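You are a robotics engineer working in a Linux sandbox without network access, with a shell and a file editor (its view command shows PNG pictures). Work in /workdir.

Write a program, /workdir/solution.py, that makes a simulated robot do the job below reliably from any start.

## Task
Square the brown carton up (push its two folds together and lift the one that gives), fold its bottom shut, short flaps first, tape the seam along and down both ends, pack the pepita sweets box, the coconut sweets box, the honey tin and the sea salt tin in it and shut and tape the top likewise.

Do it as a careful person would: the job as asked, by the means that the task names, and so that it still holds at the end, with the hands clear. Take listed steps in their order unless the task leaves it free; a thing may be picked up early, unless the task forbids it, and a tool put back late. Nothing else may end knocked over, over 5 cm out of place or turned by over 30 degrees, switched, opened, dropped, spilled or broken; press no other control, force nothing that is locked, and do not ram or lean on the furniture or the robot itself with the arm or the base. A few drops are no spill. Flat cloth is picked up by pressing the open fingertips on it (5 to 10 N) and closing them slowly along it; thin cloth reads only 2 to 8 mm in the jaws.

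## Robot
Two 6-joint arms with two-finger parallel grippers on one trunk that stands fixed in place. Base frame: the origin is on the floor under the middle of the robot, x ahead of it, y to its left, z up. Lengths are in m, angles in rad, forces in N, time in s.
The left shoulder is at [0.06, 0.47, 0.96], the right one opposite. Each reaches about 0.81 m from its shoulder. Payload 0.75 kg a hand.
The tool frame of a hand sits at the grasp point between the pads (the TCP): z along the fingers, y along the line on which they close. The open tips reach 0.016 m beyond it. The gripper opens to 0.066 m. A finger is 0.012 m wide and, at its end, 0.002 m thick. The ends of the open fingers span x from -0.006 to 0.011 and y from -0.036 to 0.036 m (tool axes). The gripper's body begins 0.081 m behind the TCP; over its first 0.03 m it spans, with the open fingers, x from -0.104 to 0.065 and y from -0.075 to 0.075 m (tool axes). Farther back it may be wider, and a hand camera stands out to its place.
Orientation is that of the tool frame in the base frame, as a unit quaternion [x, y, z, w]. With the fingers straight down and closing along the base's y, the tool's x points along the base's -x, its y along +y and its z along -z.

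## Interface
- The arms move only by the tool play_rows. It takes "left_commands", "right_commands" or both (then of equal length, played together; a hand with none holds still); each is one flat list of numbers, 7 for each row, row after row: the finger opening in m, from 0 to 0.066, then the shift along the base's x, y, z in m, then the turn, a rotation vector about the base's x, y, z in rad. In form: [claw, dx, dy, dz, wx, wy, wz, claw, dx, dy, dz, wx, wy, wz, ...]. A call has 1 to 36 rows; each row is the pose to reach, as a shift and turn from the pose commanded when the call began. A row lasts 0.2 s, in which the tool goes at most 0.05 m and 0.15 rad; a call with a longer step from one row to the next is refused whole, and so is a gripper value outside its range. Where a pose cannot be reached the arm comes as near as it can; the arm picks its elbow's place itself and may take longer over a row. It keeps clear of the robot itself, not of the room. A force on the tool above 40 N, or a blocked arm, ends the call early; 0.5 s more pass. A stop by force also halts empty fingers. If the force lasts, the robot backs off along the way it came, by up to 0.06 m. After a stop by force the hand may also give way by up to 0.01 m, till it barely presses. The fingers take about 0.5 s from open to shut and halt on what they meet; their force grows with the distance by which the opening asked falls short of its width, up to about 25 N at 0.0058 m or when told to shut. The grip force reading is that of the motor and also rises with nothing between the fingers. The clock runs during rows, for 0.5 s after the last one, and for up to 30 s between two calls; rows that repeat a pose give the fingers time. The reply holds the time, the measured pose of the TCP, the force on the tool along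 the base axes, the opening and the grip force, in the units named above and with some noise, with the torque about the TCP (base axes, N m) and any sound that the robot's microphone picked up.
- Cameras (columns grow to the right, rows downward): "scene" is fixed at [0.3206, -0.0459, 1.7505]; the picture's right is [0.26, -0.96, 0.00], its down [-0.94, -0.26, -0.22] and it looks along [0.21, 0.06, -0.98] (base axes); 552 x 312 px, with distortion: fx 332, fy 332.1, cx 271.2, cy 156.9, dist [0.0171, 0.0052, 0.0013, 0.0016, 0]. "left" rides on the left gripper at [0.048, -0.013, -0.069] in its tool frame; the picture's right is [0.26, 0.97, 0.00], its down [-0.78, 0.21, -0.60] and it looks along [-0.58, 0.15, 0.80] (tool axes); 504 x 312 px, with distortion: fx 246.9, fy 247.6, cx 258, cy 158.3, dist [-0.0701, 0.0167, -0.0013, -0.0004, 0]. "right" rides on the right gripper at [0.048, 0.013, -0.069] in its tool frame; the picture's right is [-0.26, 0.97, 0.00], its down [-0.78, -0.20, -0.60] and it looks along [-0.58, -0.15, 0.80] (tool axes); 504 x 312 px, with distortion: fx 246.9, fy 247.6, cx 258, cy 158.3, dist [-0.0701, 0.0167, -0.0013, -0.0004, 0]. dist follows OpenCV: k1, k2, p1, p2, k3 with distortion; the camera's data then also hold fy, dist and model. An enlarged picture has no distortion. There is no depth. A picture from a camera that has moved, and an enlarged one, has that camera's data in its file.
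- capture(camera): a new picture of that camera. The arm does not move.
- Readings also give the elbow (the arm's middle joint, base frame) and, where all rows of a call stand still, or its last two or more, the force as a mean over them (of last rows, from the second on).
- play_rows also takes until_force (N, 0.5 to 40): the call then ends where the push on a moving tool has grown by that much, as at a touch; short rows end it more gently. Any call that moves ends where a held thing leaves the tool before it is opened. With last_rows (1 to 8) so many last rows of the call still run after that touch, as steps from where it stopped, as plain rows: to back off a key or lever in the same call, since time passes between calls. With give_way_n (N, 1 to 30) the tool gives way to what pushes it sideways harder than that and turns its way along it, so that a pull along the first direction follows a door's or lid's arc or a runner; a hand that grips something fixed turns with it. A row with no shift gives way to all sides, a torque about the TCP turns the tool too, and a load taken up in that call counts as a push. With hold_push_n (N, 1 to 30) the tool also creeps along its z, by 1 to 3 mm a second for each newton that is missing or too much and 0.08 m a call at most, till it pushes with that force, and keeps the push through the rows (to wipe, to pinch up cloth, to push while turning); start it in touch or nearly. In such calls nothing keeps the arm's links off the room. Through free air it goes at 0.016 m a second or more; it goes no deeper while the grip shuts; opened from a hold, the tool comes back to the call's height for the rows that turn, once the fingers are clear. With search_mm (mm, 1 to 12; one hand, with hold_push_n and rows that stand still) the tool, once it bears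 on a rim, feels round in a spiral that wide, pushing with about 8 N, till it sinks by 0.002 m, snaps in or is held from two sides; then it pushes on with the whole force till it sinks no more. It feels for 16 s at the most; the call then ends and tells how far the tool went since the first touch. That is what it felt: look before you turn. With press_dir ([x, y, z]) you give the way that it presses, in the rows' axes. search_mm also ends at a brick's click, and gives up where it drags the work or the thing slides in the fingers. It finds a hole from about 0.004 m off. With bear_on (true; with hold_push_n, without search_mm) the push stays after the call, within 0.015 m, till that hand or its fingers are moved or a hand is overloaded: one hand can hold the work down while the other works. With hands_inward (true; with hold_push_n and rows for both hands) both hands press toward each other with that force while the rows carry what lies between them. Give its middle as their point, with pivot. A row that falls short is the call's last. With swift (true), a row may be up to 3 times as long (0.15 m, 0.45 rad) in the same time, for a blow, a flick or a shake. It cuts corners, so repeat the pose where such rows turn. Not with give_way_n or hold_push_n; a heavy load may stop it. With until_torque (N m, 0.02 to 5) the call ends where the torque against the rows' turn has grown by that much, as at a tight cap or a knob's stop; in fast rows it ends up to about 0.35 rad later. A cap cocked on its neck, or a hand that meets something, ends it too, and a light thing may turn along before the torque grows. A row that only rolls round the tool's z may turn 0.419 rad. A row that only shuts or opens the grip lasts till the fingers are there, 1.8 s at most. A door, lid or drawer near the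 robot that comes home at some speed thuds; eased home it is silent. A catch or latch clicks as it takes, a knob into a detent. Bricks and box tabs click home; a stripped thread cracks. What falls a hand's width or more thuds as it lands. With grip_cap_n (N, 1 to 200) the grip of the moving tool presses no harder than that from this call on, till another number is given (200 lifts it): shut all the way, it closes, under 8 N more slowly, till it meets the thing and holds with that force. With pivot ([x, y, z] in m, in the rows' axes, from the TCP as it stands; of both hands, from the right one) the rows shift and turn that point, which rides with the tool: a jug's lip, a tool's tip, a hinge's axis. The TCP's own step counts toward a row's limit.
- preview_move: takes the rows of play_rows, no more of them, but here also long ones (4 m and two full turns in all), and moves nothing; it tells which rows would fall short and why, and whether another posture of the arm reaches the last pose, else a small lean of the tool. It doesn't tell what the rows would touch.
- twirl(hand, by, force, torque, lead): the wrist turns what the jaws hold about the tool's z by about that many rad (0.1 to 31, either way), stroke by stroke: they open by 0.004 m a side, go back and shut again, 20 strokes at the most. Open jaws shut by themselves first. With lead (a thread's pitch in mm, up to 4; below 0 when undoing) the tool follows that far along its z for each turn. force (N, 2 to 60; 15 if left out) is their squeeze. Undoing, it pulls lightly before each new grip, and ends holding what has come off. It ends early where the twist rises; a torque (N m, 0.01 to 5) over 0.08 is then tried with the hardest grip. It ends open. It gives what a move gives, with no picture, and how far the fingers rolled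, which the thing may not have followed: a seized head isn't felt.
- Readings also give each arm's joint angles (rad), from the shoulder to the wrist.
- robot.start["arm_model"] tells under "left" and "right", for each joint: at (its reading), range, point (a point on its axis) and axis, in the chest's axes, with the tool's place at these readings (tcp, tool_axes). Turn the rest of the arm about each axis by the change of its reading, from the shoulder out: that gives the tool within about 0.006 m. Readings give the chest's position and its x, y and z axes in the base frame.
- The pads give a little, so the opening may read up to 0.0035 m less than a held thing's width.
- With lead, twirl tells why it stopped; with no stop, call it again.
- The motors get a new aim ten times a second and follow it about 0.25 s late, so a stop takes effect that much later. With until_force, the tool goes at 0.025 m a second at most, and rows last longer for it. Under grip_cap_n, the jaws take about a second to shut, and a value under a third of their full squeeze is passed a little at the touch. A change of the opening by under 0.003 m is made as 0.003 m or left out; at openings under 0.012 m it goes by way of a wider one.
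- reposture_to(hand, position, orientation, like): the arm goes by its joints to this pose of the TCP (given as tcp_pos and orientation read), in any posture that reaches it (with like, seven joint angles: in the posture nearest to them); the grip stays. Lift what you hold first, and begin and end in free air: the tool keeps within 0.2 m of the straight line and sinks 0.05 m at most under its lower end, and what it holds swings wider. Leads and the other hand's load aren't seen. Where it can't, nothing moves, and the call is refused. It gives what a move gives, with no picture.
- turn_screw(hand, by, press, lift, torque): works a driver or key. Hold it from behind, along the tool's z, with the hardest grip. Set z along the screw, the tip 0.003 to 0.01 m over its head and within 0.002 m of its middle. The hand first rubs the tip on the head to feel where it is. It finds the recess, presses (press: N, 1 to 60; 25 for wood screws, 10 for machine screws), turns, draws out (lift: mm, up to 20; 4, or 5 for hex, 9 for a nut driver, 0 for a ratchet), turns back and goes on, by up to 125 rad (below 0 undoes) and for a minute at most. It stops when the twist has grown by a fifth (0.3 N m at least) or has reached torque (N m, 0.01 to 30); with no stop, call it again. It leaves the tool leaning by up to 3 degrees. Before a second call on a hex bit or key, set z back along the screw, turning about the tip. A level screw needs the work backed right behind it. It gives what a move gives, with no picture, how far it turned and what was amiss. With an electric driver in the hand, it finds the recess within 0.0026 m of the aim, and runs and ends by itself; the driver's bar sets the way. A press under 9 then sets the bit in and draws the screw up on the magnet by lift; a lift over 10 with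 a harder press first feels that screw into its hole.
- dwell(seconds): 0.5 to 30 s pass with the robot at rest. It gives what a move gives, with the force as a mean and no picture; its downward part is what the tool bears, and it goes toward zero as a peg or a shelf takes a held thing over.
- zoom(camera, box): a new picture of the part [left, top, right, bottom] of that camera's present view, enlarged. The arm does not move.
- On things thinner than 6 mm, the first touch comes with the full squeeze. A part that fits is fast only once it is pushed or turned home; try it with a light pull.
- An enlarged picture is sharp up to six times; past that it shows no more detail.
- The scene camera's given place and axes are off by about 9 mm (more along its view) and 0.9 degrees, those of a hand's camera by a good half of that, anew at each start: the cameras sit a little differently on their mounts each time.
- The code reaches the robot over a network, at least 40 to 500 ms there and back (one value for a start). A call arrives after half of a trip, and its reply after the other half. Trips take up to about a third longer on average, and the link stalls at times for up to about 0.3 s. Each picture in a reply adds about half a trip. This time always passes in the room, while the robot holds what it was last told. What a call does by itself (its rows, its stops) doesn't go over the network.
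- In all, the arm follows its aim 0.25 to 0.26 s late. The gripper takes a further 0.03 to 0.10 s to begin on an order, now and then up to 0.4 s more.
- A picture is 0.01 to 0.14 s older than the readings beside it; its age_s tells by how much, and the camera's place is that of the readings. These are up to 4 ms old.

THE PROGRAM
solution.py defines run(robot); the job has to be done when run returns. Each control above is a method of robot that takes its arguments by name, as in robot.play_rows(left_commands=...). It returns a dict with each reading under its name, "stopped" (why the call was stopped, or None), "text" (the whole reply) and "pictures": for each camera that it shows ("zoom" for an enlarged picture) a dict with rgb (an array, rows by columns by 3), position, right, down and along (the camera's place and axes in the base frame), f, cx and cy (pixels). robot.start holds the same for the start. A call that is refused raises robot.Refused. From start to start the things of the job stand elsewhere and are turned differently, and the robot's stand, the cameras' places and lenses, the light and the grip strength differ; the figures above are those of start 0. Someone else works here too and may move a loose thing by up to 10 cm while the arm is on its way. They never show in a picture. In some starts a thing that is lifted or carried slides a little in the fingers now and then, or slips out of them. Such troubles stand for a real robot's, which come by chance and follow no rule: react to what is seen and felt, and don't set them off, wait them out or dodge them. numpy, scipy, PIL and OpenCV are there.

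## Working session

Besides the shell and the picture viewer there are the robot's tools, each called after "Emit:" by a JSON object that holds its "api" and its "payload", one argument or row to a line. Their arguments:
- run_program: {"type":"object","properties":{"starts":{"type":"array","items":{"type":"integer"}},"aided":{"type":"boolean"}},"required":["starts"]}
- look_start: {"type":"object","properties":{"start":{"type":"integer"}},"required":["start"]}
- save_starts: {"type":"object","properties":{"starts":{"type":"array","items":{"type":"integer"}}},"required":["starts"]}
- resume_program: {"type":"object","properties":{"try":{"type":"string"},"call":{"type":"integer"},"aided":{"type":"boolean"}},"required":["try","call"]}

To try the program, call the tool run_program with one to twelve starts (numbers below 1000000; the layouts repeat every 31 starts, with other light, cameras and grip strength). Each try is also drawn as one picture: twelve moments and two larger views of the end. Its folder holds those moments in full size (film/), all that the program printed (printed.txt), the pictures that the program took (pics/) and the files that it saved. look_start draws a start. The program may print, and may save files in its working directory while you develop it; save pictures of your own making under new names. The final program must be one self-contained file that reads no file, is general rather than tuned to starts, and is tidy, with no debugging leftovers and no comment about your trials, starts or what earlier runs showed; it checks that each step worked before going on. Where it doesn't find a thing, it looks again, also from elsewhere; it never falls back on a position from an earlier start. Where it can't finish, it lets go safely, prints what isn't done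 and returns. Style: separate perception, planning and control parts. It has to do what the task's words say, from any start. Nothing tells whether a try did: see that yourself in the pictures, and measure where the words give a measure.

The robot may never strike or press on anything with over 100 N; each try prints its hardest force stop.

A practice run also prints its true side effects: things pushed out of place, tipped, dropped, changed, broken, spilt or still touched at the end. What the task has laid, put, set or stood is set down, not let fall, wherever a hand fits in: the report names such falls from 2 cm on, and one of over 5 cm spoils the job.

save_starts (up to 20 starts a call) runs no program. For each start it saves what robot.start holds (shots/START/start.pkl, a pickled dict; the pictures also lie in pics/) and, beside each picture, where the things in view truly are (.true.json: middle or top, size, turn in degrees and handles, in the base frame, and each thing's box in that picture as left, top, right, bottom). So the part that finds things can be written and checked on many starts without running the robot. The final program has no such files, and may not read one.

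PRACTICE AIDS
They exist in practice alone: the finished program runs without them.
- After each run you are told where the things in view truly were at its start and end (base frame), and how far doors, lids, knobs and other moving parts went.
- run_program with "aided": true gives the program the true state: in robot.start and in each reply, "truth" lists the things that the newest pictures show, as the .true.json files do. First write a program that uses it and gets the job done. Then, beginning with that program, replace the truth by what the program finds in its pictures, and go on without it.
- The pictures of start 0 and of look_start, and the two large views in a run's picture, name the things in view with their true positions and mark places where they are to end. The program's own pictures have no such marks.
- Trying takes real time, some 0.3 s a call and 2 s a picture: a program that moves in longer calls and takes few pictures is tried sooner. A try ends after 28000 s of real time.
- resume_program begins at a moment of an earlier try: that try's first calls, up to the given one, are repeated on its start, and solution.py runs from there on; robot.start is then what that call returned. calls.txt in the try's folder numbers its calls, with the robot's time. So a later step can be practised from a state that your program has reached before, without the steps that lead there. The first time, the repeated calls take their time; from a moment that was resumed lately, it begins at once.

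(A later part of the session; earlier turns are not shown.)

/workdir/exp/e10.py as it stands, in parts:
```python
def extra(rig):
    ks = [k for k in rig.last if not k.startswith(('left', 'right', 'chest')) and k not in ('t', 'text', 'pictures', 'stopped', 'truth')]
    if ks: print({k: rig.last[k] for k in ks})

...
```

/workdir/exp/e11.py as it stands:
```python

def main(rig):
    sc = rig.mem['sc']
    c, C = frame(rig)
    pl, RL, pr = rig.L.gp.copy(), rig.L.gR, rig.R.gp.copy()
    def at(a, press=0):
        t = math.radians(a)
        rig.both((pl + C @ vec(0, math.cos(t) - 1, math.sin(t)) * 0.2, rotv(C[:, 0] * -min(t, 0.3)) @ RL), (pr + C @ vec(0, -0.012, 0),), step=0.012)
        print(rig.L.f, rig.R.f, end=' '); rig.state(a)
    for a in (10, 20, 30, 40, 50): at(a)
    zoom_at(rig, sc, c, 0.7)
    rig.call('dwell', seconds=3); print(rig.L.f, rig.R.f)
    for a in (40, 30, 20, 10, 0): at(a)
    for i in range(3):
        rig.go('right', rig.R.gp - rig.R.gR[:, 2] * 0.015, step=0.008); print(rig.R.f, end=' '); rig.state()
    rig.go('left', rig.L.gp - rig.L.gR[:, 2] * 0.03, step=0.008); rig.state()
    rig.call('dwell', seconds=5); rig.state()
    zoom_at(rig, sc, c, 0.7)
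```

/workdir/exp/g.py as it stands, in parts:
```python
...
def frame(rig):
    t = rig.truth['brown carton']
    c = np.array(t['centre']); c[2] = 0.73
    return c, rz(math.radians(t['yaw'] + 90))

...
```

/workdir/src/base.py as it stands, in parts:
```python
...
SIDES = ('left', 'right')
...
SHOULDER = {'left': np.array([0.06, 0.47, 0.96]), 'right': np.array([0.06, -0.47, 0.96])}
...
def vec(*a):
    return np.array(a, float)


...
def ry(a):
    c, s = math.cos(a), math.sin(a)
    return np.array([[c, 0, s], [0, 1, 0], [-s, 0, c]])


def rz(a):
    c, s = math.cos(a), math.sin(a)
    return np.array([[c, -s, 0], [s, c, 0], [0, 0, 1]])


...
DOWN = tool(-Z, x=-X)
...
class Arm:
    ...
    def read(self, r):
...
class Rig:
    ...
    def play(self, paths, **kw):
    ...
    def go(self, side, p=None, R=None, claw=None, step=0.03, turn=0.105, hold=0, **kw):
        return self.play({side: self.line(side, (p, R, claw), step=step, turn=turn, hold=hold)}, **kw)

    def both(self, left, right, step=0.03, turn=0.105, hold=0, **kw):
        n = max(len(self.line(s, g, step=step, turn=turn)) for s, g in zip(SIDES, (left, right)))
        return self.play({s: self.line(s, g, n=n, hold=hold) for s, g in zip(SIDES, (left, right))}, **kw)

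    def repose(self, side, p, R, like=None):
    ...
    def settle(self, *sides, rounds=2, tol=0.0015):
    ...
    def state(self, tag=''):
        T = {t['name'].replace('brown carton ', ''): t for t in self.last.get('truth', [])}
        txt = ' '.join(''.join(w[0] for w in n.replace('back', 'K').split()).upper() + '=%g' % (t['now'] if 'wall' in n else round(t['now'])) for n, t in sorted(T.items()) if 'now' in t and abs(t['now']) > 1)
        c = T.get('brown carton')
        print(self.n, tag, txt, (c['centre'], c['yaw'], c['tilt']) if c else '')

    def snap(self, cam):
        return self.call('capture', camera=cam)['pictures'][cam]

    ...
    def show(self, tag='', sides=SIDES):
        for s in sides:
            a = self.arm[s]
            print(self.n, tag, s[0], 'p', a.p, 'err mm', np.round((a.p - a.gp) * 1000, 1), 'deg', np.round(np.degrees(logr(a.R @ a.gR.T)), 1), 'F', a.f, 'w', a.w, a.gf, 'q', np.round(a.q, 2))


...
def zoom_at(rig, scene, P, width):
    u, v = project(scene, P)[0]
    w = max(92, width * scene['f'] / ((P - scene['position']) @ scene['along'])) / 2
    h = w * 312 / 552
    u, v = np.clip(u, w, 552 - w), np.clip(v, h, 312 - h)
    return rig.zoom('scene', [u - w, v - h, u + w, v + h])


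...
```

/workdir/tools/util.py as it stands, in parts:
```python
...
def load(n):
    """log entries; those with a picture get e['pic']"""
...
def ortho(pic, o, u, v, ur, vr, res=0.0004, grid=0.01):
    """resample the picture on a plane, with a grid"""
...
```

Emit:
{"api": "resume_program", "payload": {
  "try": "014_start3",
  "call": 44,
  "aided": true
}}

```text
start 3: the program ran to its end; ended at 66 s after 18 calls; force stops 0; side effects: none; picture: runs/023_start3/film.png
truly, at the start (base frame, m): brown carton middle [0.478, -0.071, 0.732], turned -83.0 degrees; pepita sweets box middle [0.519, 0.236, 0.753], turned 77.0 degrees; brown carton inside top [0.434, -0.077, 0.803], turned -83.0 degrees; coconut sweets box middle [0.63, 0.325, 0.758], turned 85.0 degrees; honey tin middle [0.614, 0.221, 0.759], turned 81.0 degrees; sea salt tin middle [0.535, 0.339, 0.759], turned 81.0 degrees; brown carton front bottom flap middle [0.392, -0.082, 0.732], turned to 0.0 degrees (shut 90.0, open 0.0); brown carton back bottom flap middle [0.409, -0.221, 0.741], turned to 0.0 degrees (shut 90.0, open 0.0); brown carton left bottom flap middle [0.392, -0.052, 0.738], turned to 0.0 degrees (shut 90.0, open 0.0); brown carton back wall middle [0.495, -0.21, 0.741], turned to 178.0 degrees (shut 90.0, open 0.0); brown carton left wall middle [0.474, -0.041, 0.738], turned to 2.0 degrees (shut 90.0, open 0.0); brown carton left top flap middle [0.556, -0.031, 0.738], turned to 0.0 degrees (shut 90.0, open 0.0); brown carton front top flap middle [0.564, -0.061, 0.732], turned to 0.0 degrees (shut 90.0, open 0.0); brown carton back top flap middle [0.581, -0.2, 0.741], turned to 0.0 degrees (shut 90.0, open 0.0); parts board middle [0.574, 0.278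, 0.734], turned 81.0 degrees; red tape gun middle [0.572, -0.459, 0.759], turned 6.0 degrees
truly, at the end (base frame, m): brown carton middle [0.481, -0.064, 0.732], turned -83.0 degrees; pepita sweets box middle [0.519, 0.236, 0.753], turned 77.0 degrees; coconut sweets box middle [0.63, 0.325, 0.758], turned 85.0 degrees; honey tin middle [0.614, 0.221, 0.759], turned 81.0 degrees; sea salt tin middle [0.535, 0.339, 0.759], turned 81.0 degrees; brown carton left wall middle [0.469, 0.036, 0.804], turned to 88.3 degrees (shut 90.0, open 0.0); brown carton left bottom flap middle [0.387, 0.026, 0.804], turned to -0.0 degrees (shut 90.0, open 0.0); brown carton left top flap middle [0.551, 0.045, 0.804], turned to 0.0 degrees (shut 90.0, open 0.0); brown carton right wall middle [0.493, -0.167, 0.804], turned to 88.3 degrees (shut 90.0, open 0.0); brown carton right bottom flap middle [0.411, -0.176, 0.803], turned to -0.0 degrees (shut 90.0, open 0.0); brown carton back wall middle [0.481, -0.067, 0.875], turned to 91.7 degrees (shut 90.0, open 0.0); brown carton back bottom flap middle [0.395, -0.078, 0.875], turned to -0.0 degrees (shut 90.0, open 0.0); brown carton front bottom flap middle [0.395, -0.074, 0.732], turned to 0.3 degrees (shut 90.0, open 0.0); brown carton right top flap middle [0.575, -0.157, 0.803], turned to -0.0 degrees (shut 90.0, open 0.0); brown carton back top flap middle [0.567, -0.057, 0.875], turned to 0.0 degrees (shut 90.0, open 0.0); brown carton front top flap middle [0.566, -0.053, 0.732], turned to 0.0 degrees (shut 90.0, open 0.0)
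truly, parts that move: brown carton front bottom flap turns from 90 (shut) to 0 (open) degrees: 0 at the start, 0 to 0.3 on the way, 0.3 at the end; brown carton back bottom flap turns from 90 (shut) to 0 (open) degrees: 0 at the start, 0 to 0 on the way, -0 at the end; brown carton left bottom flap turns from 90 (shut) to 0 (open) degrees: 0 at the start, 0 to 0 on the way, -0 at the end; brown carton back wall turns from 90 (shut) to 0 (open) degrees: 178 at the start, 45 to 178 on the way, 91.7 at the end; brown carton left wall turns from 90 (shut) to 0 (open) degrees: 2 at the start, 2 to 135 on the way, 88.3 at the end; brown carton left top flap turns from 90 (shut) to 0 (open) degrees: 0 at the start, 0 to 0 on the way, 0 at the end; brown carton front top flap turns from 90 (shut) to 0 (open) degrees: 0 at the start, 0 to 0 on the way, 0 at the end; brown carton back top flap turns from 90 (shut) to 0 (open) degrees: 0 at the start, 0 to 0 on the way, 0 at the end
[ 0.8 -1.3 -2.6] [3.5 0.2 2.7] 45 10 KW=79.9 LW=100.1 RW=100.1 ([0.482, -0.06, 0.749], -83.0, 10)
[ 2.3 -1.2 -3.2] [ 2.8 -0.7  0.5] 46 20 KW=68.7 LW=111.3 RW=111.3 ([0.483, -0.066, 0.767], -83.0, 21)
[-0.6  1.8 -3.1] [ 1.6 -1.1 -0.8] 47 30 KW=59.5 LW=120.5 RW=120.5 ([0.483, -0.071, 0.783], -84.0, 31)
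[-0.5  1.8 -2.1] [ 1.3 -1.1  0.4] 48 40 KW=49.8 LW=130.2 RW=130.2 ([0.484, -0.08, 0.797], -83.0, 41)
[-2.   7.3  1. ] [ 3.3 -5.2 -1.4] 49 50 KW=45 LW=135 RW=135 ([0.492, -0.087, 0.811], -84.0, 52)
[-2.4  7.1  0.1] [ 2.5 -4.5 -1.2]
[ 1.   0.2 -1.7] [ 1.2 -1.1  0.2] 52 40 KW=49.5 LW=130.5 RW=130.5 ([0.484, -0.081, 0.798], -84.0, 42)
[ 0.3 -0.1  0.9] [ 1.1 -0.7  0.3] 53 30 KW=59 LW=121 RW=121 ([0.483, -0.071, 0.786], -84.0, 33)
[0.8 0.4 0.3] [ 0.8 -0.4  0.3] 54 20 KW=68.5 LW=111.5 RW=111.5 ([0.483, -0.064, 0.77], -84.0, 23)
[-0.6  3.4 -0.2] [ 1.6  0.1 -0.2] 55 10 KW=78.9 LW=101.1 RW=101.1 ([0.483, -0.06, 0.752], -84.0, 12)
[-2.   1.2  0.5] [1.  0.6 0.7] 56 0 KW=88.3 LW=91.7 RW=91.7 ([0.481, -0.062, 0.733], -83.0, 0)
[ 1.5  0.5 -0.5] 57  KW=90.8 LW=89.2 RW=89.2 ([0.48, -0.063, 0.732], -83.0, 0)
[ 1.7  0.7 -1.2] 58  KW=91.6 LW=88.4 RW=88.4 ([0.48, -0.063, 0.732], -83.0, 0)
[ 0.6  0.3 -1. ] 59  KW=91.7 LW=88.3 RW=88.3 ([0.481, -0.064, 0.732], -83.0, 0)
60  KW=91.7 LW=88.3 RW=88.3 ([0.481, -0.064, 0.732], -83.0, 0)
61  KW=91.7 LW=88.3 RW=88.3 ([0.481, -0.064, 0.732], -83.0, 0)
```

```bash
cd /workdir && tools/last 3 1 2
```

```text
runs/023_start3
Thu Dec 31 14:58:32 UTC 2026
```

View /tmp/a.png

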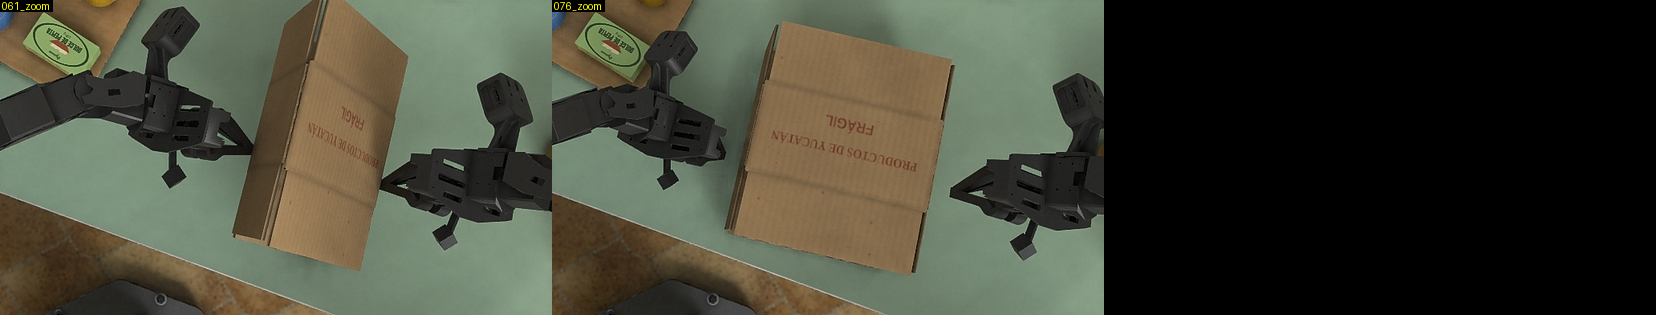

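```bash
cd /workdir
cat > /tmp/o.py <<'EOF'
exec(open('tools/util.py').read())
ims=[]
for s in range(20):
    st=pickle.load(open('shots/%d/start.pkl'%s,'rb'))
    T={}
    for c in ('left','right','scene'):
        T.update({t['name']:t for t in json.load(open('shots/%d/pics/000_%s.true.json'%(s,c)))['things']})
    pic=st['pictures']['scene']
    res=0.004
    im=ortho(pic,vec(0,0,0.73),-Y,X,(-0.6,0.8),(0.0,0.95),res,0).copy()
    px=lambda p:(int((0.6-p[1])/res),int((0.95-p[0])/res))
    for n in ('parts board','carton leaflet','red tape gun'):
        if n in T:
            t=T[n];R=rz(math.radians(t['yaw']));w=t['size']
            cv2.polylines(im,[np.array([px(t['centre']+R@vec(a*w[0]/2,b*w[1]/2,0)) for a,b in((1,1),(1,-1),(-1,-1),(-1,1))])],True,(255,0,255))
    for k in SIDES: cv2.circle(im,px(SHOULDER[k]),int(0.58/res),(0,0,255)); cv2.circle(im,px(SHOULDER[k]),int(0.72/res),(0,255,255))
    cv2.putText(im,str(s),(4,16),0,0.6,(255,255,0),2)
    ims.append(im)
cv2.imwrite('/tmp/a.png',np.vstack([np.hstack(ims[i:i+5]) for i in range(0,20,5)])[:,:,::-1])
EOF
python3 /tmp/o.py
```

```text
(no output)
```

View /tmp/a.png

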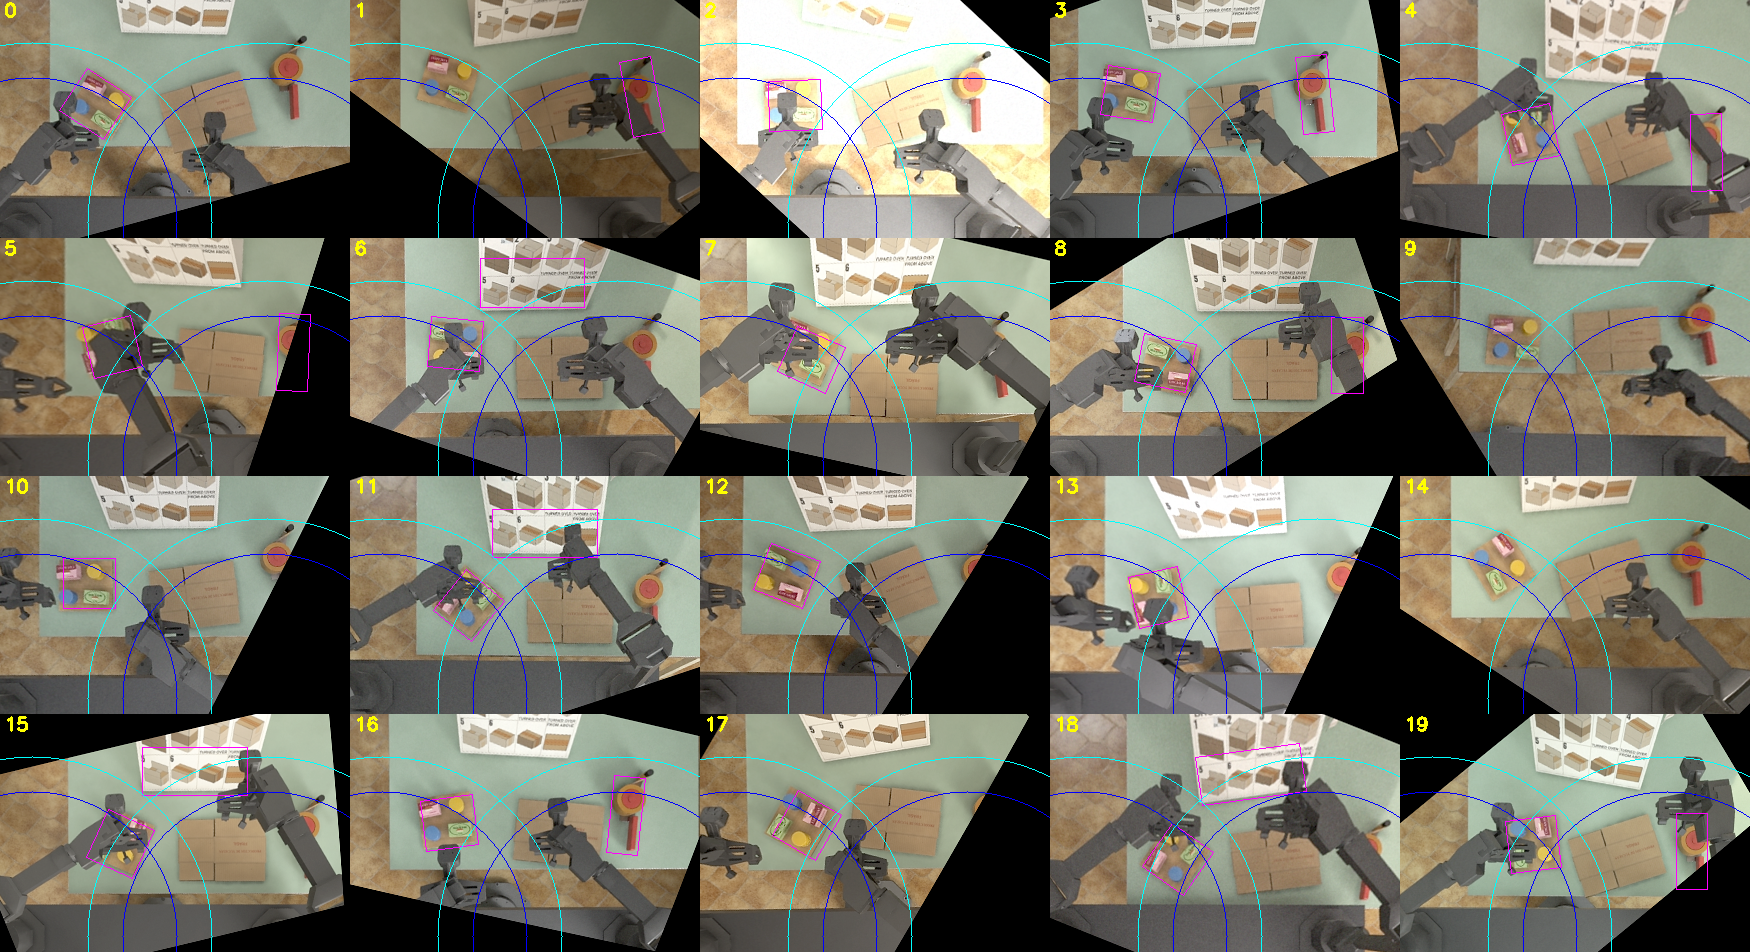

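```bash
cd /workdir
cat >> exp/g.py <<'EOF'

TIP = vec(0.002, 0, 0.016)

def tipgoal(p, R, claw=None):
    return p - R @ TIP, R, claw

def aimed(az, pitch, roll=0.0):
    """tool pointing to azimuth, pitched down, rolled about its axis (degrees); roll 0 = tool x down"""
    return rz(math.radians(az)) @ ry(math.radians(pitch - 90)) @ DOWN @ rz(math.radians(roll))

def centre(rig):
    T = {t['name'].replace('brown carton ', ''): t for t in rig.last['truth']}
    f, b = np.array(T['brown carton']['centre']), np.array(T['back wall']['centre'])
    return (f + b) / 2, rz(math.radians(T['brown carton']['yaw'] + 90))
EOF
cat > exp/e12.py <<'EOF'

def main(rig):
    sc = rig.mem['sc']
    c, C = centre(rig)
    def hands(c, a, gap):
        RL = C @ aimed(-80, 35)
        RR = C @ ry(a) @ aimed(90, 30 - 45 * a / (math.pi / 2))
        return tipgoal(c + C @ Y * (0.1035 + gap), RL, 0.0), tipgoal(c - C @ Y * (0.1035 + gap), RR, 0.05)
    rig.both(*hands(c + Z * 0.05, 0, 0.035)); rig.both(*hands(c, 0, 0.02)); rig.settle(*SIDES)
    rig.both(*hands(c, 0, -0.008), step=0.008); print(rig.L.f, rig.R.f, end=''); rig.state()
    c2 = c + Z * 0.085
    rig.both(*hands(c2, 0, -0.008), step=0.015); print(rig.L.f, rig.R.f, end=''); rig.state()
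    for k in range(3):
        H = [hands(c2, a, -0.008) for a in np.linspace(k, k + 1, 9)[1:] * math.pi / 6]
        rig.play({s: [(h[i][2], h[i][0], h[i][1]) for h in H] for i, s in enumerate(SIDES)}); print(rig.L.f, rig.R.f, end=''); rig.state()
    c3 = vec(c[0] - 0.02, c[1] + 0.02, 0.73 + 0.117)
    rig.both(*hands(c3, math.pi / 2, -0.008), step=0.008); print(rig.L.f, rig.R.f, end=''); rig.state()
    rig.both(*hands(c3, math.pi / 2, 0.03), step=0.008)
    zoom_at(rig, sc, c3, 0.7); rig.state()
    # short flaps
    c, C = centre(rig)
    def flaps(a, r=0.05, pitch=50):
        t = math.radians(a)
        y, z = 0.102 - r * math.sin(t) + 0.004 * math.cos(t), 0.047 + r * math.cos(t) + 0.004 * math.sin(t)
        return tipgoal(c + C @ vec(0, y, z), C @ aimed(-90, pitch), 0.0), tipgoal(c + C @ vec(0, -y, z), C @ aimed(90, pitch), 0.0)
    rig.both(*flaps(-30, pitch=40)); rig.settle(*SIDES)
    for a in (15, 45, 75, 45, 15):
        rig.both(*flaps(a, pitch=45), step=0.008); print(a, rig.L.f, rig.R.f, end=''); rig.state()
    zoom_at(rig, sc, c3, 0.7); rig.state()
EOF
tools/mk exp/e12.py exp/g.py 23:62 && tools/dry 23:62 2>&1 | tail -1
```

```text
dry ok: 21 calls, 33 s
```

Emit:
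{"api": "resume_program", "payload": {
  "try": "023_start3",
  "call": 62,
  "aided": true
}}

```text
start 3: the program ran to its end; ended at 98 s after 20 calls; force stops 0; side effects: none; picture: runs/024_start3/film.png
truly, at the start (base frame, m): brown carton middle [0.478, -0.071, 0.732], turned -83.0 degrees; pepita sweets box middle [0.519, 0.236, 0.753], turned 77.0 degrees; brown carton inside top [0.434, -0.077, 0.803], turned -83.0 degrees; coconut sweets box middle [0.63, 0.325, 0.758], turned 85.0 degrees; honey tin middle [0.614, 0.221, 0.759], turned 81.0 degrees; sea salt tin middle [0.535, 0.339, 0.759], turned 81.0 degrees; brown carton front bottom flap middle [0.392, -0.082, 0.732], turned to 0.0 degrees (shut 90.0, open 0.0); brown carton back bottom flap middle [0.409, -0.221, 0.741], turned to 0.0 degrees (shut 90.0, open 0.0); brown carton left bottom flap middle [0.392, -0.052, 0.738], turned to 0.0 degrees (shut 90.0, open 0.0); brown carton back wall middle [0.495, -0.21, 0.741], turned to 178.0 degrees (shut 90.0, open 0.0); brown carton left wall middle [0.474, -0.041, 0.738], turned to 2.0 degrees (shut 90.0, open 0.0); brown carton left top flap middle [0.556, -0.031, 0.738], turned to 0.0 degrees (shut 90.0, open 0.0); brown carton front top flap middle [0.564, -0.061, 0.732], turned to 0.0 degrees (shut 90.0, open 0.0); brown carton back top flap middle [0.581, -0.2, 0.741], turned to 0.0 degrees (shut 90.0, open 0.0); parts board middle [0.574, 0.278, 0.734], turned 81.0 degrees; red tape gun middle [0.572, -0.459, 0.759], turned 6.0 degrees
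truly, at the end (base frame, m): brown carton middle [0.463, -0.038, 0.732], turned -90.0 degrees; pepita sweets box middle [0.519, 0.236, 0.753], turned 77.0 degrees; coconut sweets box middle [0.63, 0.325, 0.758], turned 85.0 degrees; honey tin middle [0.614, 0.221, 0.759], turned 81.0 degrees; sea salt tin middle [0.535, 0.339, 0.759], turned 81.0 degrees; brown carton back wall middle [0.463, -0.094, 0.864], turned to 113.6 degrees (shut 90.0, open 0.0); brown carton right wall middle [0.464, -0.168, 0.797], turned to 66.4 degrees (shut 90.0, open 0.0); brown carton left wall middle [0.463, 0.036, 0.799], turned to 66.4 degrees (shut 90.0, open 0.0); brown carton back top flap middle [0.55, -0.093, 0.864], turned to 0.0 degrees (shut 90.0, open 0.0); brown carton right top flap middle [0.546, -0.167, 0.797], turned to -0.0 degrees (shut 90.0, open 0.0); brown carton left top flap middle [0.545, 0.036, 0.799], turned to 0.0 degrees (shut 90.0, open 0.0); brown carton back bottom flap middle [0.377, -0.094, 0.864], turned to -0.0 degrees (shut 90.0, open 0.0); brown carton left bottom flap middle [0.381, 0.035, 0.799], turned to -0.0 degrees (shut 90.0, open 0.0); brown carton right bottom flap middle [0.381, -0.168, 0.797], turned to -0.0 degrees (shut 90.0, open 0.0); brown carton front top flap middle [0.55, -0.038, 0.732], turned to 0.0 degrees (shut 90.0, open 0.0); brown carton front bottom flap middle [0.377, -0.038, 0.732], turned to 0.3 degrees (shut 90.0, open 0.0)
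truly, parts that move: brown carton front bottom flap turns from 90 (shut) to 0 (open) degrees: 0 at the start, 0 to 0.3 on the way, 0.3 at the end; brown carton back bottom flap turns from 90 (shut) to 0 (open) degrees: 0 at the start, 0 to 0 on the way, -0 at the end; brown carton left bottom flap turns from 90 (shut) to 0 (open) degrees: 0 at the start, 0 to 0 on the way, -0 at the end; brown carton back wall turns from 90 (shut) to 0 (open) degrees: 178 at the start, 45 to 178 on the way, 113.6 at the end; brown carton left wall turns from 90 (shut) to 0 (open) degrees: 2 at the start, 2 to 135 on the way, 66.4 at the end; brown carton left top flap turns from 90 (shut) to 0 (open) degrees: 0 at the start, 0 to 0 on the way, 0 at the end; brown carton front top flap turns from 90 (shut) to 0 (open) degrees: 0 at the start, 0 to 0 on the way, 0 at the end; brown carton back top flap turns from 90 (shut) to 0 (open) degrees: 0 at the start, 0 to 0 on the way, 0 at the end
[-2.2  6.4  0.5] [-1.6 -4.5  1. ]67  KW=91.9 LW=88.1 RW=88.1 ([0.481, -0.062, 0.732], -83.0, 0)
[-0.1 -0.6 -0.7] [-1.1 -1.  -0.1]68  KW=92 LW=88 RW=88 ([0.48, -0.06, 0.732], -83.0, 0)
[ 0.3  0.1 -1.9] [-2.2  0.2 -0.2]69  KW=92 LW=88 RW=88 ([0.48, -0.06, 0.732], -83.0, 0)
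[ 0.2  0.  -1.6] [3.4 1.  3.2]70  KW=93.1 LW=86.9 RW=86.9 ([0.479, -0.06, 0.732], -83.0, 0)
[ 0.4 -1.  -1.1] [4.  0.  2.1]71  KW=93.1 LW=86.9 RW=86.9 ([0.472, -0.06, 0.732], -86.0, 0)
[-2.6  4.9 11.8] [ 0.2 -3.5 25.2]72  KW=86.5 LW=93.5 RW=93.5 ([0.472, -0.06, 0.732], -86.0, 0)
74  KW=101.7 LW=78.3 RW=78.3 ([0.472, -0.059, 0.732], -86.0, 0)
15 [-2.6  2.4 -0.3] [ 0.  -1.1 -1.2]77  KW=113.2 LW=66.8 RW=66.8 ([0.463, -0.038, 0.732], -90.0, 0)
45 [-2.3  1.7  0.2] [-0.2 -0.6  0.9]78  KW=113.2 LW=66.8 RW=66.8 ([0.463, -0.038, 0.732], -90.0, 0)
75 [-2.7  2.7  0.4] [-1.8 -1.   1.1]79  KW=113.2 LW=66.8 RW=66.8 ([0.463, -0.038, 0.732], -90.0, 0)
45 [ 2.4 -1.8 -1.6] [ 2.9  1.2 -1.5]80  KW=113.6 LW=66.4 RW=66.4 ([0.463, -0.038, 0.732], -90.0, 0)
15 [ 2.1 -2.2 -1.5] [ 2.7  0.7 -0.2]81  KW=113.6 LW=66.4 RW=66.4 ([0.463, -0.038, 0.732], -90.0, 0)
82  KW=113.6 LW=66.4 RW=66.4 ([0.463, -0.038, 0.732], -90.0, 0)
```

```bash
cd /workdir && tools/last 3 1 2
```

```text
runs/024_start3
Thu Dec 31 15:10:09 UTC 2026
```

View /tmp/a.png

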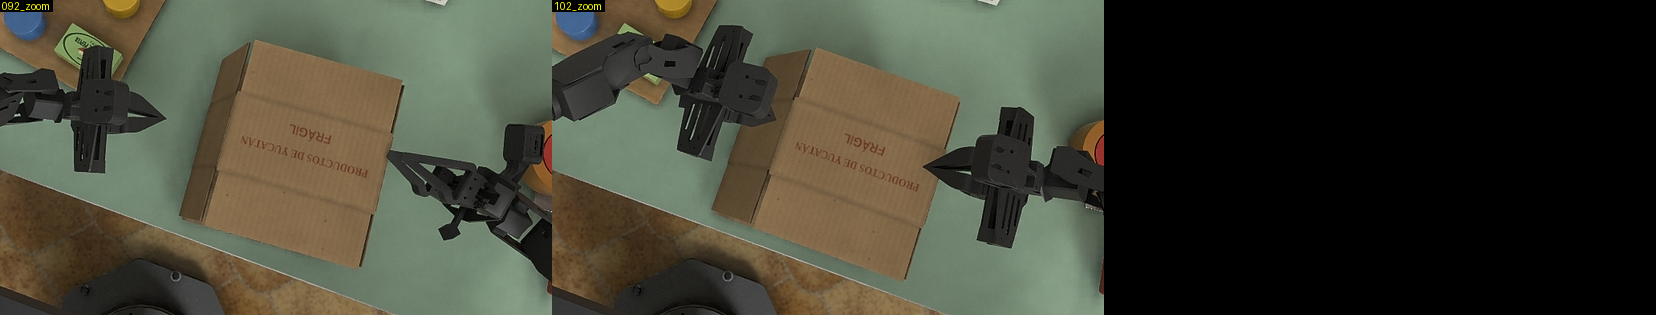

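```bash
cd /workdir && cat > exp/e13.py <<'EOF'

def main(rig):
    for i in range(6):
        rig.both((rig.L.gp + Z * 0.008,), (rig.R.gp + Z * 0.008,)); print(rig.L.f, rig.R.f, rig.L.p[1:], rig.R.p[1:], end=''); rig.state()
        if i == 1: rig.snap('left'); rig.snap('right')
        if i in (2, 4):
            rig.both((rig.L.gp - Y * 0.006,), (rig.R.gp + Y * 0.006,))
    zoom_at(rig, rig.mem['sc'], (rig.L.p + rig.R.p) / 2, 0.4)
EOF
tools/mk exp/e13.py exp/g.py 24:67 && tools/dry 24:67 2>&1 | tail -1; python3 -c "
exec(open('tools/util.py').read())
for e in load(24):
    if 65<=e['n']<=69: print(e['n'],e['left_tcp_pos'],e['right_tcp_pos'],e['cmd']['left'][1],e['cmd']['right'][1],e['cmd']['left'][6],e['cmd']['right'][6],[l for l in e['text'].split('\n') if 'sound' in l or 'hear' in l])
"
```

```text
dry ok: 11 calls, 9 s
65 [0.4623, 0.0671, 0.8138] [0.4982, -0.2013, 0.8135] [0.4676 0.0635 0.8245] [ 0.5043 -0.1956  0.8213] [-0.1381  0.2913  0.2134  1.      0.0095 -0.4842] [ 1.      1.     -1.      0.8849 -1.      0.276 ] []
66 [0.4627, 0.0671, 0.8146] [0.4992, -0.2011, 0.814] [0.4676 0.0668 0.8265] [ 0.5043 -0.1956  0.8213] [-0.1381  0.2913  0.2134  1.      0.0095 -0.4842] [ 1.      1.     -1.      0.8849 -1.      0.276 ] []
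67 [0.4711, 0.048, 0.8119] [0.4992, -0.1814, 0.8129] [0.4695 0.0353 0.8258] [ 0.5002 -0.1677  0.8224] [ 1.  1. -1. -1. -1.  1.] [ 1.  1. -1.  1. -1.  1.] []
68 [0.4647, 0.04, 0.898] [0.4953, -0.1718, 0.8953] [0.4681 0.0346 0.924 ] [ 0.4979 -0.1686  0.9187] [ 1. -1. -1. -1.  1.  1.] [ 1. -1. -1. -1.  1.  1.] []
69 [0.4648, 0.0397, 0.8991] [0.4986, -0.174, 0.8956] [0.4681 0.0346 0.924 ] [ 0.5032 -0.1755  0.9053] [ 1. -1. -1. -1.  1.  1.] [-1.  1. -1.  1.  1.  1.] []
```

Emit:
{"api": "resume_program", "payload": {
  "try": "024_start3",
  "call": 67,
  "aided": true
}}

```text
start 3: the program ran to its end; ended at 80 s after 11 calls; force stops 0; side effects: pc carton right is still touched; pc carton left is still touched; picture: runs/025_start3/film.png
truly, at the start (base frame, m): brown carton middle [0.478, -0.071, 0.732], turned -83.0 degrees; pepita sweets box middle [0.519, 0.236, 0.753], turned 77.0 degrees; brown carton inside top [0.434, -0.077, 0.803], turned -83.0 degrees; coconut sweets box middle [0.63, 0.325, 0.758], turned 85.0 degrees; honey tin middle [0.614, 0.221, 0.759], turned 81.0 degrees; sea salt tin middle [0.535, 0.339, 0.759], turned 81.0 degrees; brown carton front bottom flap middle [0.392, -0.082, 0.732], turned to 0.0 degrees (shut 90.0, open 0.0); brown carton back bottom flap middle [0.409, -0.221, 0.741], turned to 0.0 degrees (shut 90.0, open 0.0); brown carton left bottom flap middle [0.392, -0.052, 0.738], turned to 0.0 degrees (shut 90.0, open 0.0); brown carton back wall middle [0.495, -0.21, 0.741], turned to 178.0 degrees (shut 90.0, open 0.0); brown carton left wall middle [0.474, -0.041, 0.738], turned to 2.0 degrees (shut 90.0, open 0.0); brown carton left top flap middle [0.556, -0.031, 0.738], turned to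 0.0 degrees (shut 90.0, open 0.0); brown carton front top flap middle [0.564, -0.061, 0.732], turned to 0.0 degrees (shut 90.0, open 0.0); brown carton back top flap middle [0.581, -0.2, 0.741], turned to 0.0 degrees (shut 90.0, open 0.0); parts board middle [0.574, 0.278, 0.734], turned 81.0 degrees; red tape gun middle [0.572, -0.459, 0.759], turned 6.0 degrees
truly, at the end (base frame, m): brown carton middle [0.477, -0.037, 0.766], turned -82.0 degrees; pepita sweets box middle [0.519, 0.236, 0.753], turned 77.0 degrees; brown carton inside top [0.429, -0.019, 0.833], turned -82.0 degrees; coconut sweets box middle [0.63, 0.325, 0.758], turned 85.0 degrees; honey tin middle [0.614, 0.221, 0.759], turned 81.0 degrees; sea salt tin middle [0.535, 0.339, 0.759], turned 81.0 degrees; brown carton right wall middle [0.493, -0.152, 0.868], turned to 52.5 degrees (shut 90.0, open 0.0); brown carton left wall middle [0.466, 0.037, 0.801], turned to 52.5 degrees (shut 90.0, open 0.0); brown carton right top flap middle [0.575, -0.14, 0.868], turned to -0.0 degrees (shut 90.0, open 0.0); brown carton right bottom flap middle [0.411, -0.164, 0.868], turned to -0.0 degrees (shut 90.0, open 0.0); brown carton left top flap middle [0.548, 0.049, 0.801], turned to 0.0 degrees (shut 90.0, open 0.0); brown carton back wall middle [0.482, -0.077, 0.903], turned to 127.5 degrees (shut 90.0, open 0.0); brown carton left bottom flap middle [0.384, 0.026, 0.801], turned to -0.0 degrees (shut 90.0, open 0.0); brown carton back top flap middle [0.568, -0.065, 0.903], turned to 0.0 degrees (shut 90.0, open 0.0); brown carton back bottom flap middle [0.397, -0.09, 0.903], turned to -0.0 degrees (shut 90.0, open 0.0); brown carton front top flap middle [0.562, -0.025, 0.766], turned to 0.0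 degrees (shut 90.0, open 0.0)
truly, parts that move: brown carton front bottom flap turns from 90 (shut) to 0 (open) degrees: 0 at the start, 0 to 0.3 on the way, 0.3 at the end; brown carton back bottom flap turns from 90 (shut) to 0 (open) degrees: 0 at the start, 0 to 0 on the way, -0 at the end; brown carton left bottom flap turns from 90 (shut) to 0 (open) degrees: 0 at the start, 0 to 0 on the way, -0 at the end; brown carton back wall turns from 90 (shut) to 0 (open) degrees: 178 at the start, 91.7 to 178 on the way, 127.5 at the end; brown carton left wall turns from 90 (shut) to 0 (open) degrees: 2 at the start, 2 to 88.3 on the way, 52.5 at the end; brown carton left top flap turns from 90 (shut) to 0 (open) degrees: 0 at the start, 0 to 0 on the way, 0 at the end; brown carton front top flap turns from 90 (shut) to 0 (open) degrees: 0 at the start, 0 to 0 on the way, 0 at the end; brown carton back top flap turns from 90 (shut) to 0 (open) degrees: 0 at the start, 0 to 0 on the way, 0 at the end
[-0.7  3.8 -0.5] [ 2.3 -3.7 -1.2] [0.048  0.8159] [-0.1812  0.8166]68  KW=92 LW=88 RW=88 ([0.48, -0.062, 0.732], -83.0, 0)
[ 1.7  2.6 -2. ] [ 3.1 -4.2 -2.1] [0.0471 0.8266] [-0.1823  0.8254]69  KW=92.5 LW=87.5 RW=87.5 ([0.48, -0.062, 0.732], -83.0, 0)
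[ 0.3  2.  -2.1] [ 2.9 -3.6 -2.1] [0.0475 0.8337] [-0.1821  0.834 ]72  KW=92.5 LW=87.5 RW=87.5 
[-0.9  7.1 -0.9] [ 1.7 -6.9 -2.4] [0.0474 0.8386] [-0.1815  0.8397]74  KW=92.5 LW=87.5 RW=87.5 
[-1.1  5.3 -2.2] [ 2.4 -6.  -1.3] [0.0473 0.8472] [-0.1817  0.8465]75  KW=92.5 LW=87.5 RW=87.5 
[ 0.4  0.9 -0.4] [ 0.7 -1.8 -2. ] [0.0312 0.8619] [-0.1647  0.8592]77  KW=127.5 LW=52.5 RW=52.5
```

```bash
cd /workdir && tools/last 3 1 3
```

```text
runs/025_start3
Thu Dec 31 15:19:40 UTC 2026
```

View /tmp/a.png

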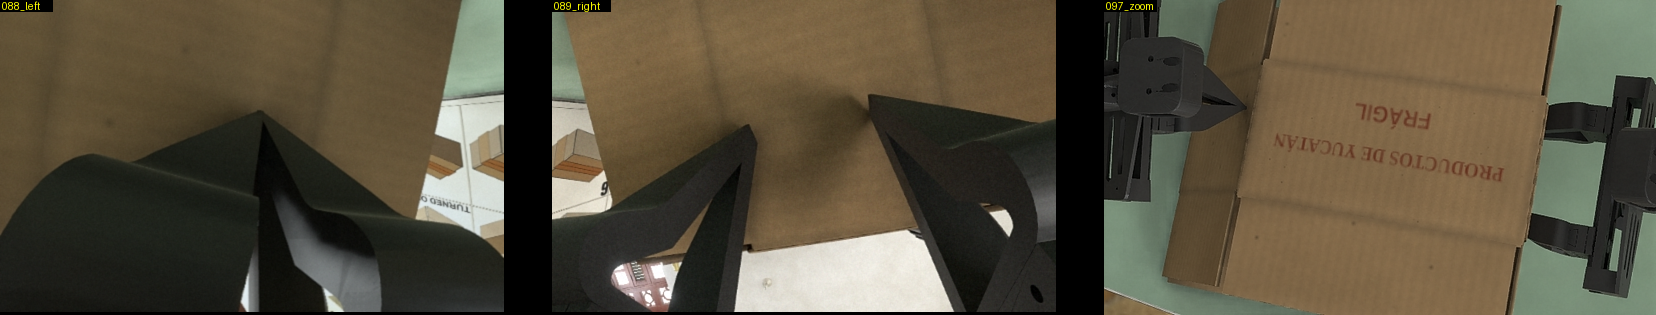

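```bash
cd /workdir && python3 -c "
exec(open('tools/util.py').read())
for e in load(25):
    T={t['name'].replace('brown carton ',''):t for t in e.get('truth',[])}
    print(e['n'],e['name'],e.get('t'),[(k,T[k]['centre']) for k in ('left wall','right wall') if k in T],e['rd']['left_tcp_pos'],e['rd']['right_tcp_pos'])
"
```

```text
67 start 73.3 [('left wall', [0.468, 0.037, 0.804]), ('right wall', [0.494, -0.165, 0.804])] [0.471, 0.048, 0.8119] [0.4993, -0.1812, 0.8131]
68 play_rows 74.1 [('left wall', [0.468, 0.037, 0.804]), ('right wall', [0.494, -0.165, 0.804])] [0.4705, 0.048, 0.8159] [0.4989, -0.1812, 0.8166]
69 play_rows 74.9 [('left wall', [0.468, 0.036, 0.804]), ('right wall', [0.494, -0.166, 0.804])] [0.4722, 0.0471, 0.8266] [0.4995, -0.1823, 0.8254]
70 capture None [('left wall', [0.468, 0.036, 0.804]), ('right wall', [0.494, -0.166, 0.804])] [0.4722, 0.0471, 0.8266] [0.4995, -0.1823, 0.8254]
71 capture None [('left wall', [0.468, 0.036, 0.804]), ('right wall', [0.494, -0.166, 0.804])] [0.4722, 0.0471, 0.8266] [0.4995, -0.1823, 0.8254]
72 play_rows 76.0 [('left wall', [0.468, 0.037, 0.804]), ('right wall', [0.494, -0.165, 0.804])] [0.4712, 0.0475, 0.8337] [0.4991, -0.1821, 0.834]
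73 play_rows 76.8 [('left wall', [0.468, 0.037, 0.804]), ('right wall', [0.492, -0.165, 0.804])] [0.4743, 0.0474, 0.8353] [0.5041, -0.1815, 0.837]
74 play_rows 77.6 [('left wall', [0.468, 0.037, 0.804]), ('right wall', [0.492, -0.165, 0.804])] [0.4752, 0.0474, 0.8386] [0.5032, -0.1815, 0.8397]
75 play_rows 78.3 [('left wall', [0.468, 0.037, 0.804]), ('right wall', [0.492, -0.165, 0.804])] [0.4757, 0.0473, 0.8472] [0.5038, -0.1817, 0.8465]
76 play_rows 79.3 [('left wall', [0.468, 0.037, 0.804]), ('right wall', [0.489, -0.166, 0.804])] [0.4806, 0.0463, 0.8508] [0.5075, -0.1823, 0.8472]
77 play_rows 80.1 [('left wall', [0.466, 0.037, 0.801]), ('right wall', [0.493, -0.152, 0.868])] [0.4687, 0.0312, 0.8619] [0.4983, -0.1647, 0.8592]
78 zoom None [('left wall', [0.466, 0.037, 0.801]), ('right wall', [0.493, -0.152, 0.868])] [0.4687, 0.0312, 0.8619] [0.4983, -0.1647, 0.8592]
```

```bash
cd /workdir && cat > exp/e13.py <<'EOF'

def main(rig):
    for s in SIDES: rig.repose(s, rig.arm[s].p + Z * 0.01, DOWN)
    c, C = frame(rig)
    def rub(tag, R, claw, dz, d=C[:, 0]):
        p = c + C @ vec(0, -0.08, 0.012)
        rig.go('right', *tipgoal(p + Z * 0.02, R, claw)); rig.go('right', *tipgoal(p + Z * dz, R), step=0.006)
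        F = []
        for s in (1, -1):
            rig.go('right', *tipgoal(p + Z * dz + d * 0.03 * s, R), step=0.008); F.append(C.T @ rig.R.f)
            F.append(np.round(C.T @ (rig.R.p - rig.R.gp) * 1000))
        print(tag, *[np.round(f, 1) for f in F], rig.truth['brown carton']['centre'])
        rig.go('right', *tipgoal(p + Z * 0.02, R))
    RL = C @ aimed(-70, 50)
    pl = c + C @ vec(0, 0.06, 0.01)
    rig.go('left', *tipgoal(pl + Z * 0.05, RL, 0.03)); rig.go('left', *tipgoal(pl - Z * 0.015, RL), step=0.006); print(rig.L.f)
    rub('free', C @ aimed(90, 80), 0.0, 0.01)
    rub('closed 80', C @ aimed(90, 80), 0.0, -0.008)
    rub('open 80', C @ aimed(90, 80), 0.03, -0.008)
    rub('open 45', C @ aimed(90, 45), 0.03, -0.008)
    rig.go('left', *tipgoal(pl + Z * 0.05, RL))
    rub('unpinned', C @ aimed(90, 80), 0.03, -0.008)
EOF
tools/mk exp/e13.py exp/g.py && tools/dry 3 2>&1 | tail -1
```

```text
dry ok: 30 calls, 48 s
```

Emit:
{"api": "run_program", "payload": {
  "starts": [3],
  "aided": true
}}

```text
start 3: the program ran to its end; ended at 49 s after 30 calls; force stops 0; side effects: none; picture: runs/026_start3/film.png
truly, at the start (base frame, m): brown carton middle [0.478, -0.071, 0.732], turned -83.0 degrees; pepita sweets box middle [0.519, 0.236, 0.753], turned 77.0 degrees; brown carton inside top [0.434, -0.077, 0.803], turned -83.0 degrees; coconut sweets box middle [0.63, 0.325, 0.758], turned 85.0 degrees; honey tin middle [0.614, 0.221, 0.759], turned 81.0 degrees; sea salt tin middle [0.535, 0.339, 0.759], turned 81.0 degrees; brown carton front bottom flap middle [0.392, -0.082, 0.732], turned to 0.0 degrees (shut 90.0, open 0.0); brown carton back bottom flap middle [0.409, -0.221, 0.741], turned to 0.0 degrees (shut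 90.0, open 0.0); brown carton left bottom flap middle [0.392, -0.052, 0.738], turned to 0.0 degrees (shut 90.0, open 0.0); brown carton back wall middle [0.495, -0.21, 0.741], turned to 178.0 degrees (shut 90.0, open 0.0); brown carton left wall middle [0.474, -0.041, 0.738], turned to 2.0 degrees (shut 90.0, open 0.0); brown carton left top flap middle [0.556, -0.031, 0.738], turned to 0.0 degrees (shut 90.0, open 0.0); brown carton front top flap middle [0.564, -0.061, 0.732], turned to 0.0 degrees (shut 90.0, open 0.0); brown carton back top flap middle [0.581, -0.2, 0.741], turned to 0.0 degrees (shut 90.0, open 0.0); parts board middle [0.574, 0.278, 0.734], turned 81.0 degrees; red tape gun middle [0.572, -0.459, 0.759], turned 6.0 degrees
truly, at the end (base frame, m): brown carton middle [0.471, -0.076, 0.732], turned -83.0 degrees; pepita sweets box middle [0.519, 0.236, 0.753], turned 77.0 degrees; brown carton inside top [0.426, -0.082, 0.803], turned -83.0 degrees; coconut sweets box middle [0.63, 0.325, 0.758], turned 85.0 degrees; honey tin middle [0.614, 0.221, 0.759], turned 81.0 degrees; sea salt tin middle [0.535, 0.339, 0.759], turned 81.0 degrees; brown carton back wall middle [0.488, -0.215, 0.741], turned to 178.0 degrees (shut 90.0, open 0.0); brown carton left wall middle [0.467, -0.046, 0.738], turned to 2.0 degrees (shut 90.0, open 0.0); brown carton back top flap middle [0.574, -0.204, 0.741], turned to 0.0 degrees (shut 90.0, open 0.0); brown carton left top flap middle [0.549, -0.036, 0.738], turned to 0.0 degrees (shut 90.0, open 0.0); brown carton back bottom flap middle [0.403, -0.226, 0.741], turned to 0.0 degrees (shut 90.0, open 0.0); brown carton front top flap middle [0.556, -0.065, 0.732], turned to 0.0 degrees (shut 90.0, open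 0.0); brown carton left bottom flap middle [0.385, -0.057, 0.738], turned to 0.0 degrees (shut 90.0, open 0.0); brown carton front bottom flap middle [0.385, -0.087, 0.732], turned to 0.0 degrees (shut 90.0, open 0.0); parts board middle [0.574, 0.278, 0.734], turned 81.0 degrees; red tape gun middle [0.572, -0.459, 0.759], turned 6.0 degrees
truly, parts that move: brown carton front bottom flap turns from 90 (shut) to 0 (open) degrees: 0 at the start, 0 to 0 on the way, 0 at the end; brown carton back bottom flap turns from 90 (shut) to 0 (open) degrees: 0 at the start, 0 to 0 on the way, 0 at the end; brown carton left bottom flap turns from 90 (shut) to 0 (open) degrees: 0 at the start, 0 to 0 on the way, 0 at the end; brown carton back wall turns from 90 (shut) to 0 (open) degrees: 178 at the start, 178 to 178 on the way, 178 at the end; brown carton left wall turns from 90 (shut) to 0 (open) degrees: 2 at the start, 2 to 2 on the way, 2 at the end; brown carton left top flap turns from 90 (shut) to 0 (open) degrees: 0 at the start, 0 to 0 on the way, 0 at the end; brown carton front top flap turns from 90 (shut) to 0 (open) degrees: 0 at the start, 0 to 0 on the way, 0 at the end; brown carton back top flap turns from 90 (shut) to 0 (open) degrees: 0 at the start, 0 to 0 on the way, 0 at the end
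[-4.3  3.8 10.7]
free [-2.7 -1.6  0.6] [-0.  1.  3.] [ 3.8  0.9 -2.1] [-0. -0. -2.] [0.484, -0.078, 0.732]
closed 80 [-7.7 -1.6  8.3] [-1.  7.  9.] [6.1 1.1 4.9] [12. -3. 10.] [0.487, -0.078, 0.732]
open 80 [-8.9 -2.7 10. ] [-1.  6. 10.] [6.1 1.6 4.1] [11. -3. 10.] [0.492, -0.076, 0.732]
open 45 [-2.  -0.8  7. ] [3. 3. 9.] [ 2.1 -0.4  4.5] [6. 1. 9.] [0.492, -0.076, 0.732]
unpinned [-4.8 -1.4  8.5] [-1.  8. 10.] [4.  0.9 4. ] [ 9. -1. 10.] [0.472, -0.075, 0.732]
```

```bash
cd /workdir
cat > exp/e12.py <<'EOF'

def main(rig):
    sc = rig.mem['sc']
    c, C = centre(rig)
    rig.both((rig.L.gp + vec(-0.03, 0.08, 0.15),), (rig.R.gp + vec(-0.1, -0.03, 0.03),))
    g, RG = vec(-0.095, -0.102, 0.01), aimed(0, 22)
    def hand(a, back=0.0, claw=0.0):
        t = math.radians(a)
        m = vec(c[0], c[1], 0.73 + 0.121 * math.sin(t) + 0.0735 * math.cos(t))
        return tipgoal(m + C @ ry(t) @ (g - RG[:, 2] * back), C @ ry(t) @ RG, claw)
    p, R, _ = hand(0, 0.06)
    rig.repose('right', p + Z * 0.03, R); rig.go('right', *hand(0, 0.05, 0.04)); rig.settle('right'); rig.go('right', *hand(0, 0, 0.04), step=0.012)
    rig.go('right', claw=0.0, hold=2); rig.show('', ['right']); rig.state()
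    for k in range(6):
        rig.play({'right': [(0.0,) + hand(a)[:2] for a in np.linspace(k, k + 1, 5)[1:] * 15]}); print(rig.R.f, end=''); rig.state()
    zoom_at(rig, sc, c, 0.7); rig.state()
    rig.go('right', claw=0.03, hold=2); rig.go('right', rig.R.gp + Z * 0.04, C @ DOWN); rig.state()
EOF
tools/mk exp/e12.py exp/g.py 23:62 && tools/dry 23:62 v 2>&1 | tail -12 | cut -c1-250
```

```text
    ~~~~^^^^^
  File "/workdir/solution.py", line 409, in main
    rig.play({'right': [(0.0,) + hand(a)[:2] for a in np.linspace(k, k + 1, 5)[1:] * 15]}); print(rig.R.f, end=''); rig.state()
    ~~~~~~~~^^^^^^^^^^^^^^^^^^^^^^^^^^^^^^^^^^^^^^^^^^^^^^^^^^^^^^^^^^^^^^^^^^^^^^^^^^^^^^
  File "/workdir/solution.py", line 216, in play
    p, R = a.aim(p, R)
           ~~~~~^^^^^^
  File "/workdir/solution.py", line 147, in aim
    q = self.solve(p, R)
  File "/workdir/solution.py", line 143, in solve
    raise ValueError('%s joint limit %s from %s' % (self.side, q, self.gq))
ValueError: right joint limit [ 0.6772  0.4075  1.2939  3.0659 -1.322  -2.5723] from [ 0.6999  0.3519  1.398   3.023  -1.2215 -2.5328]
```

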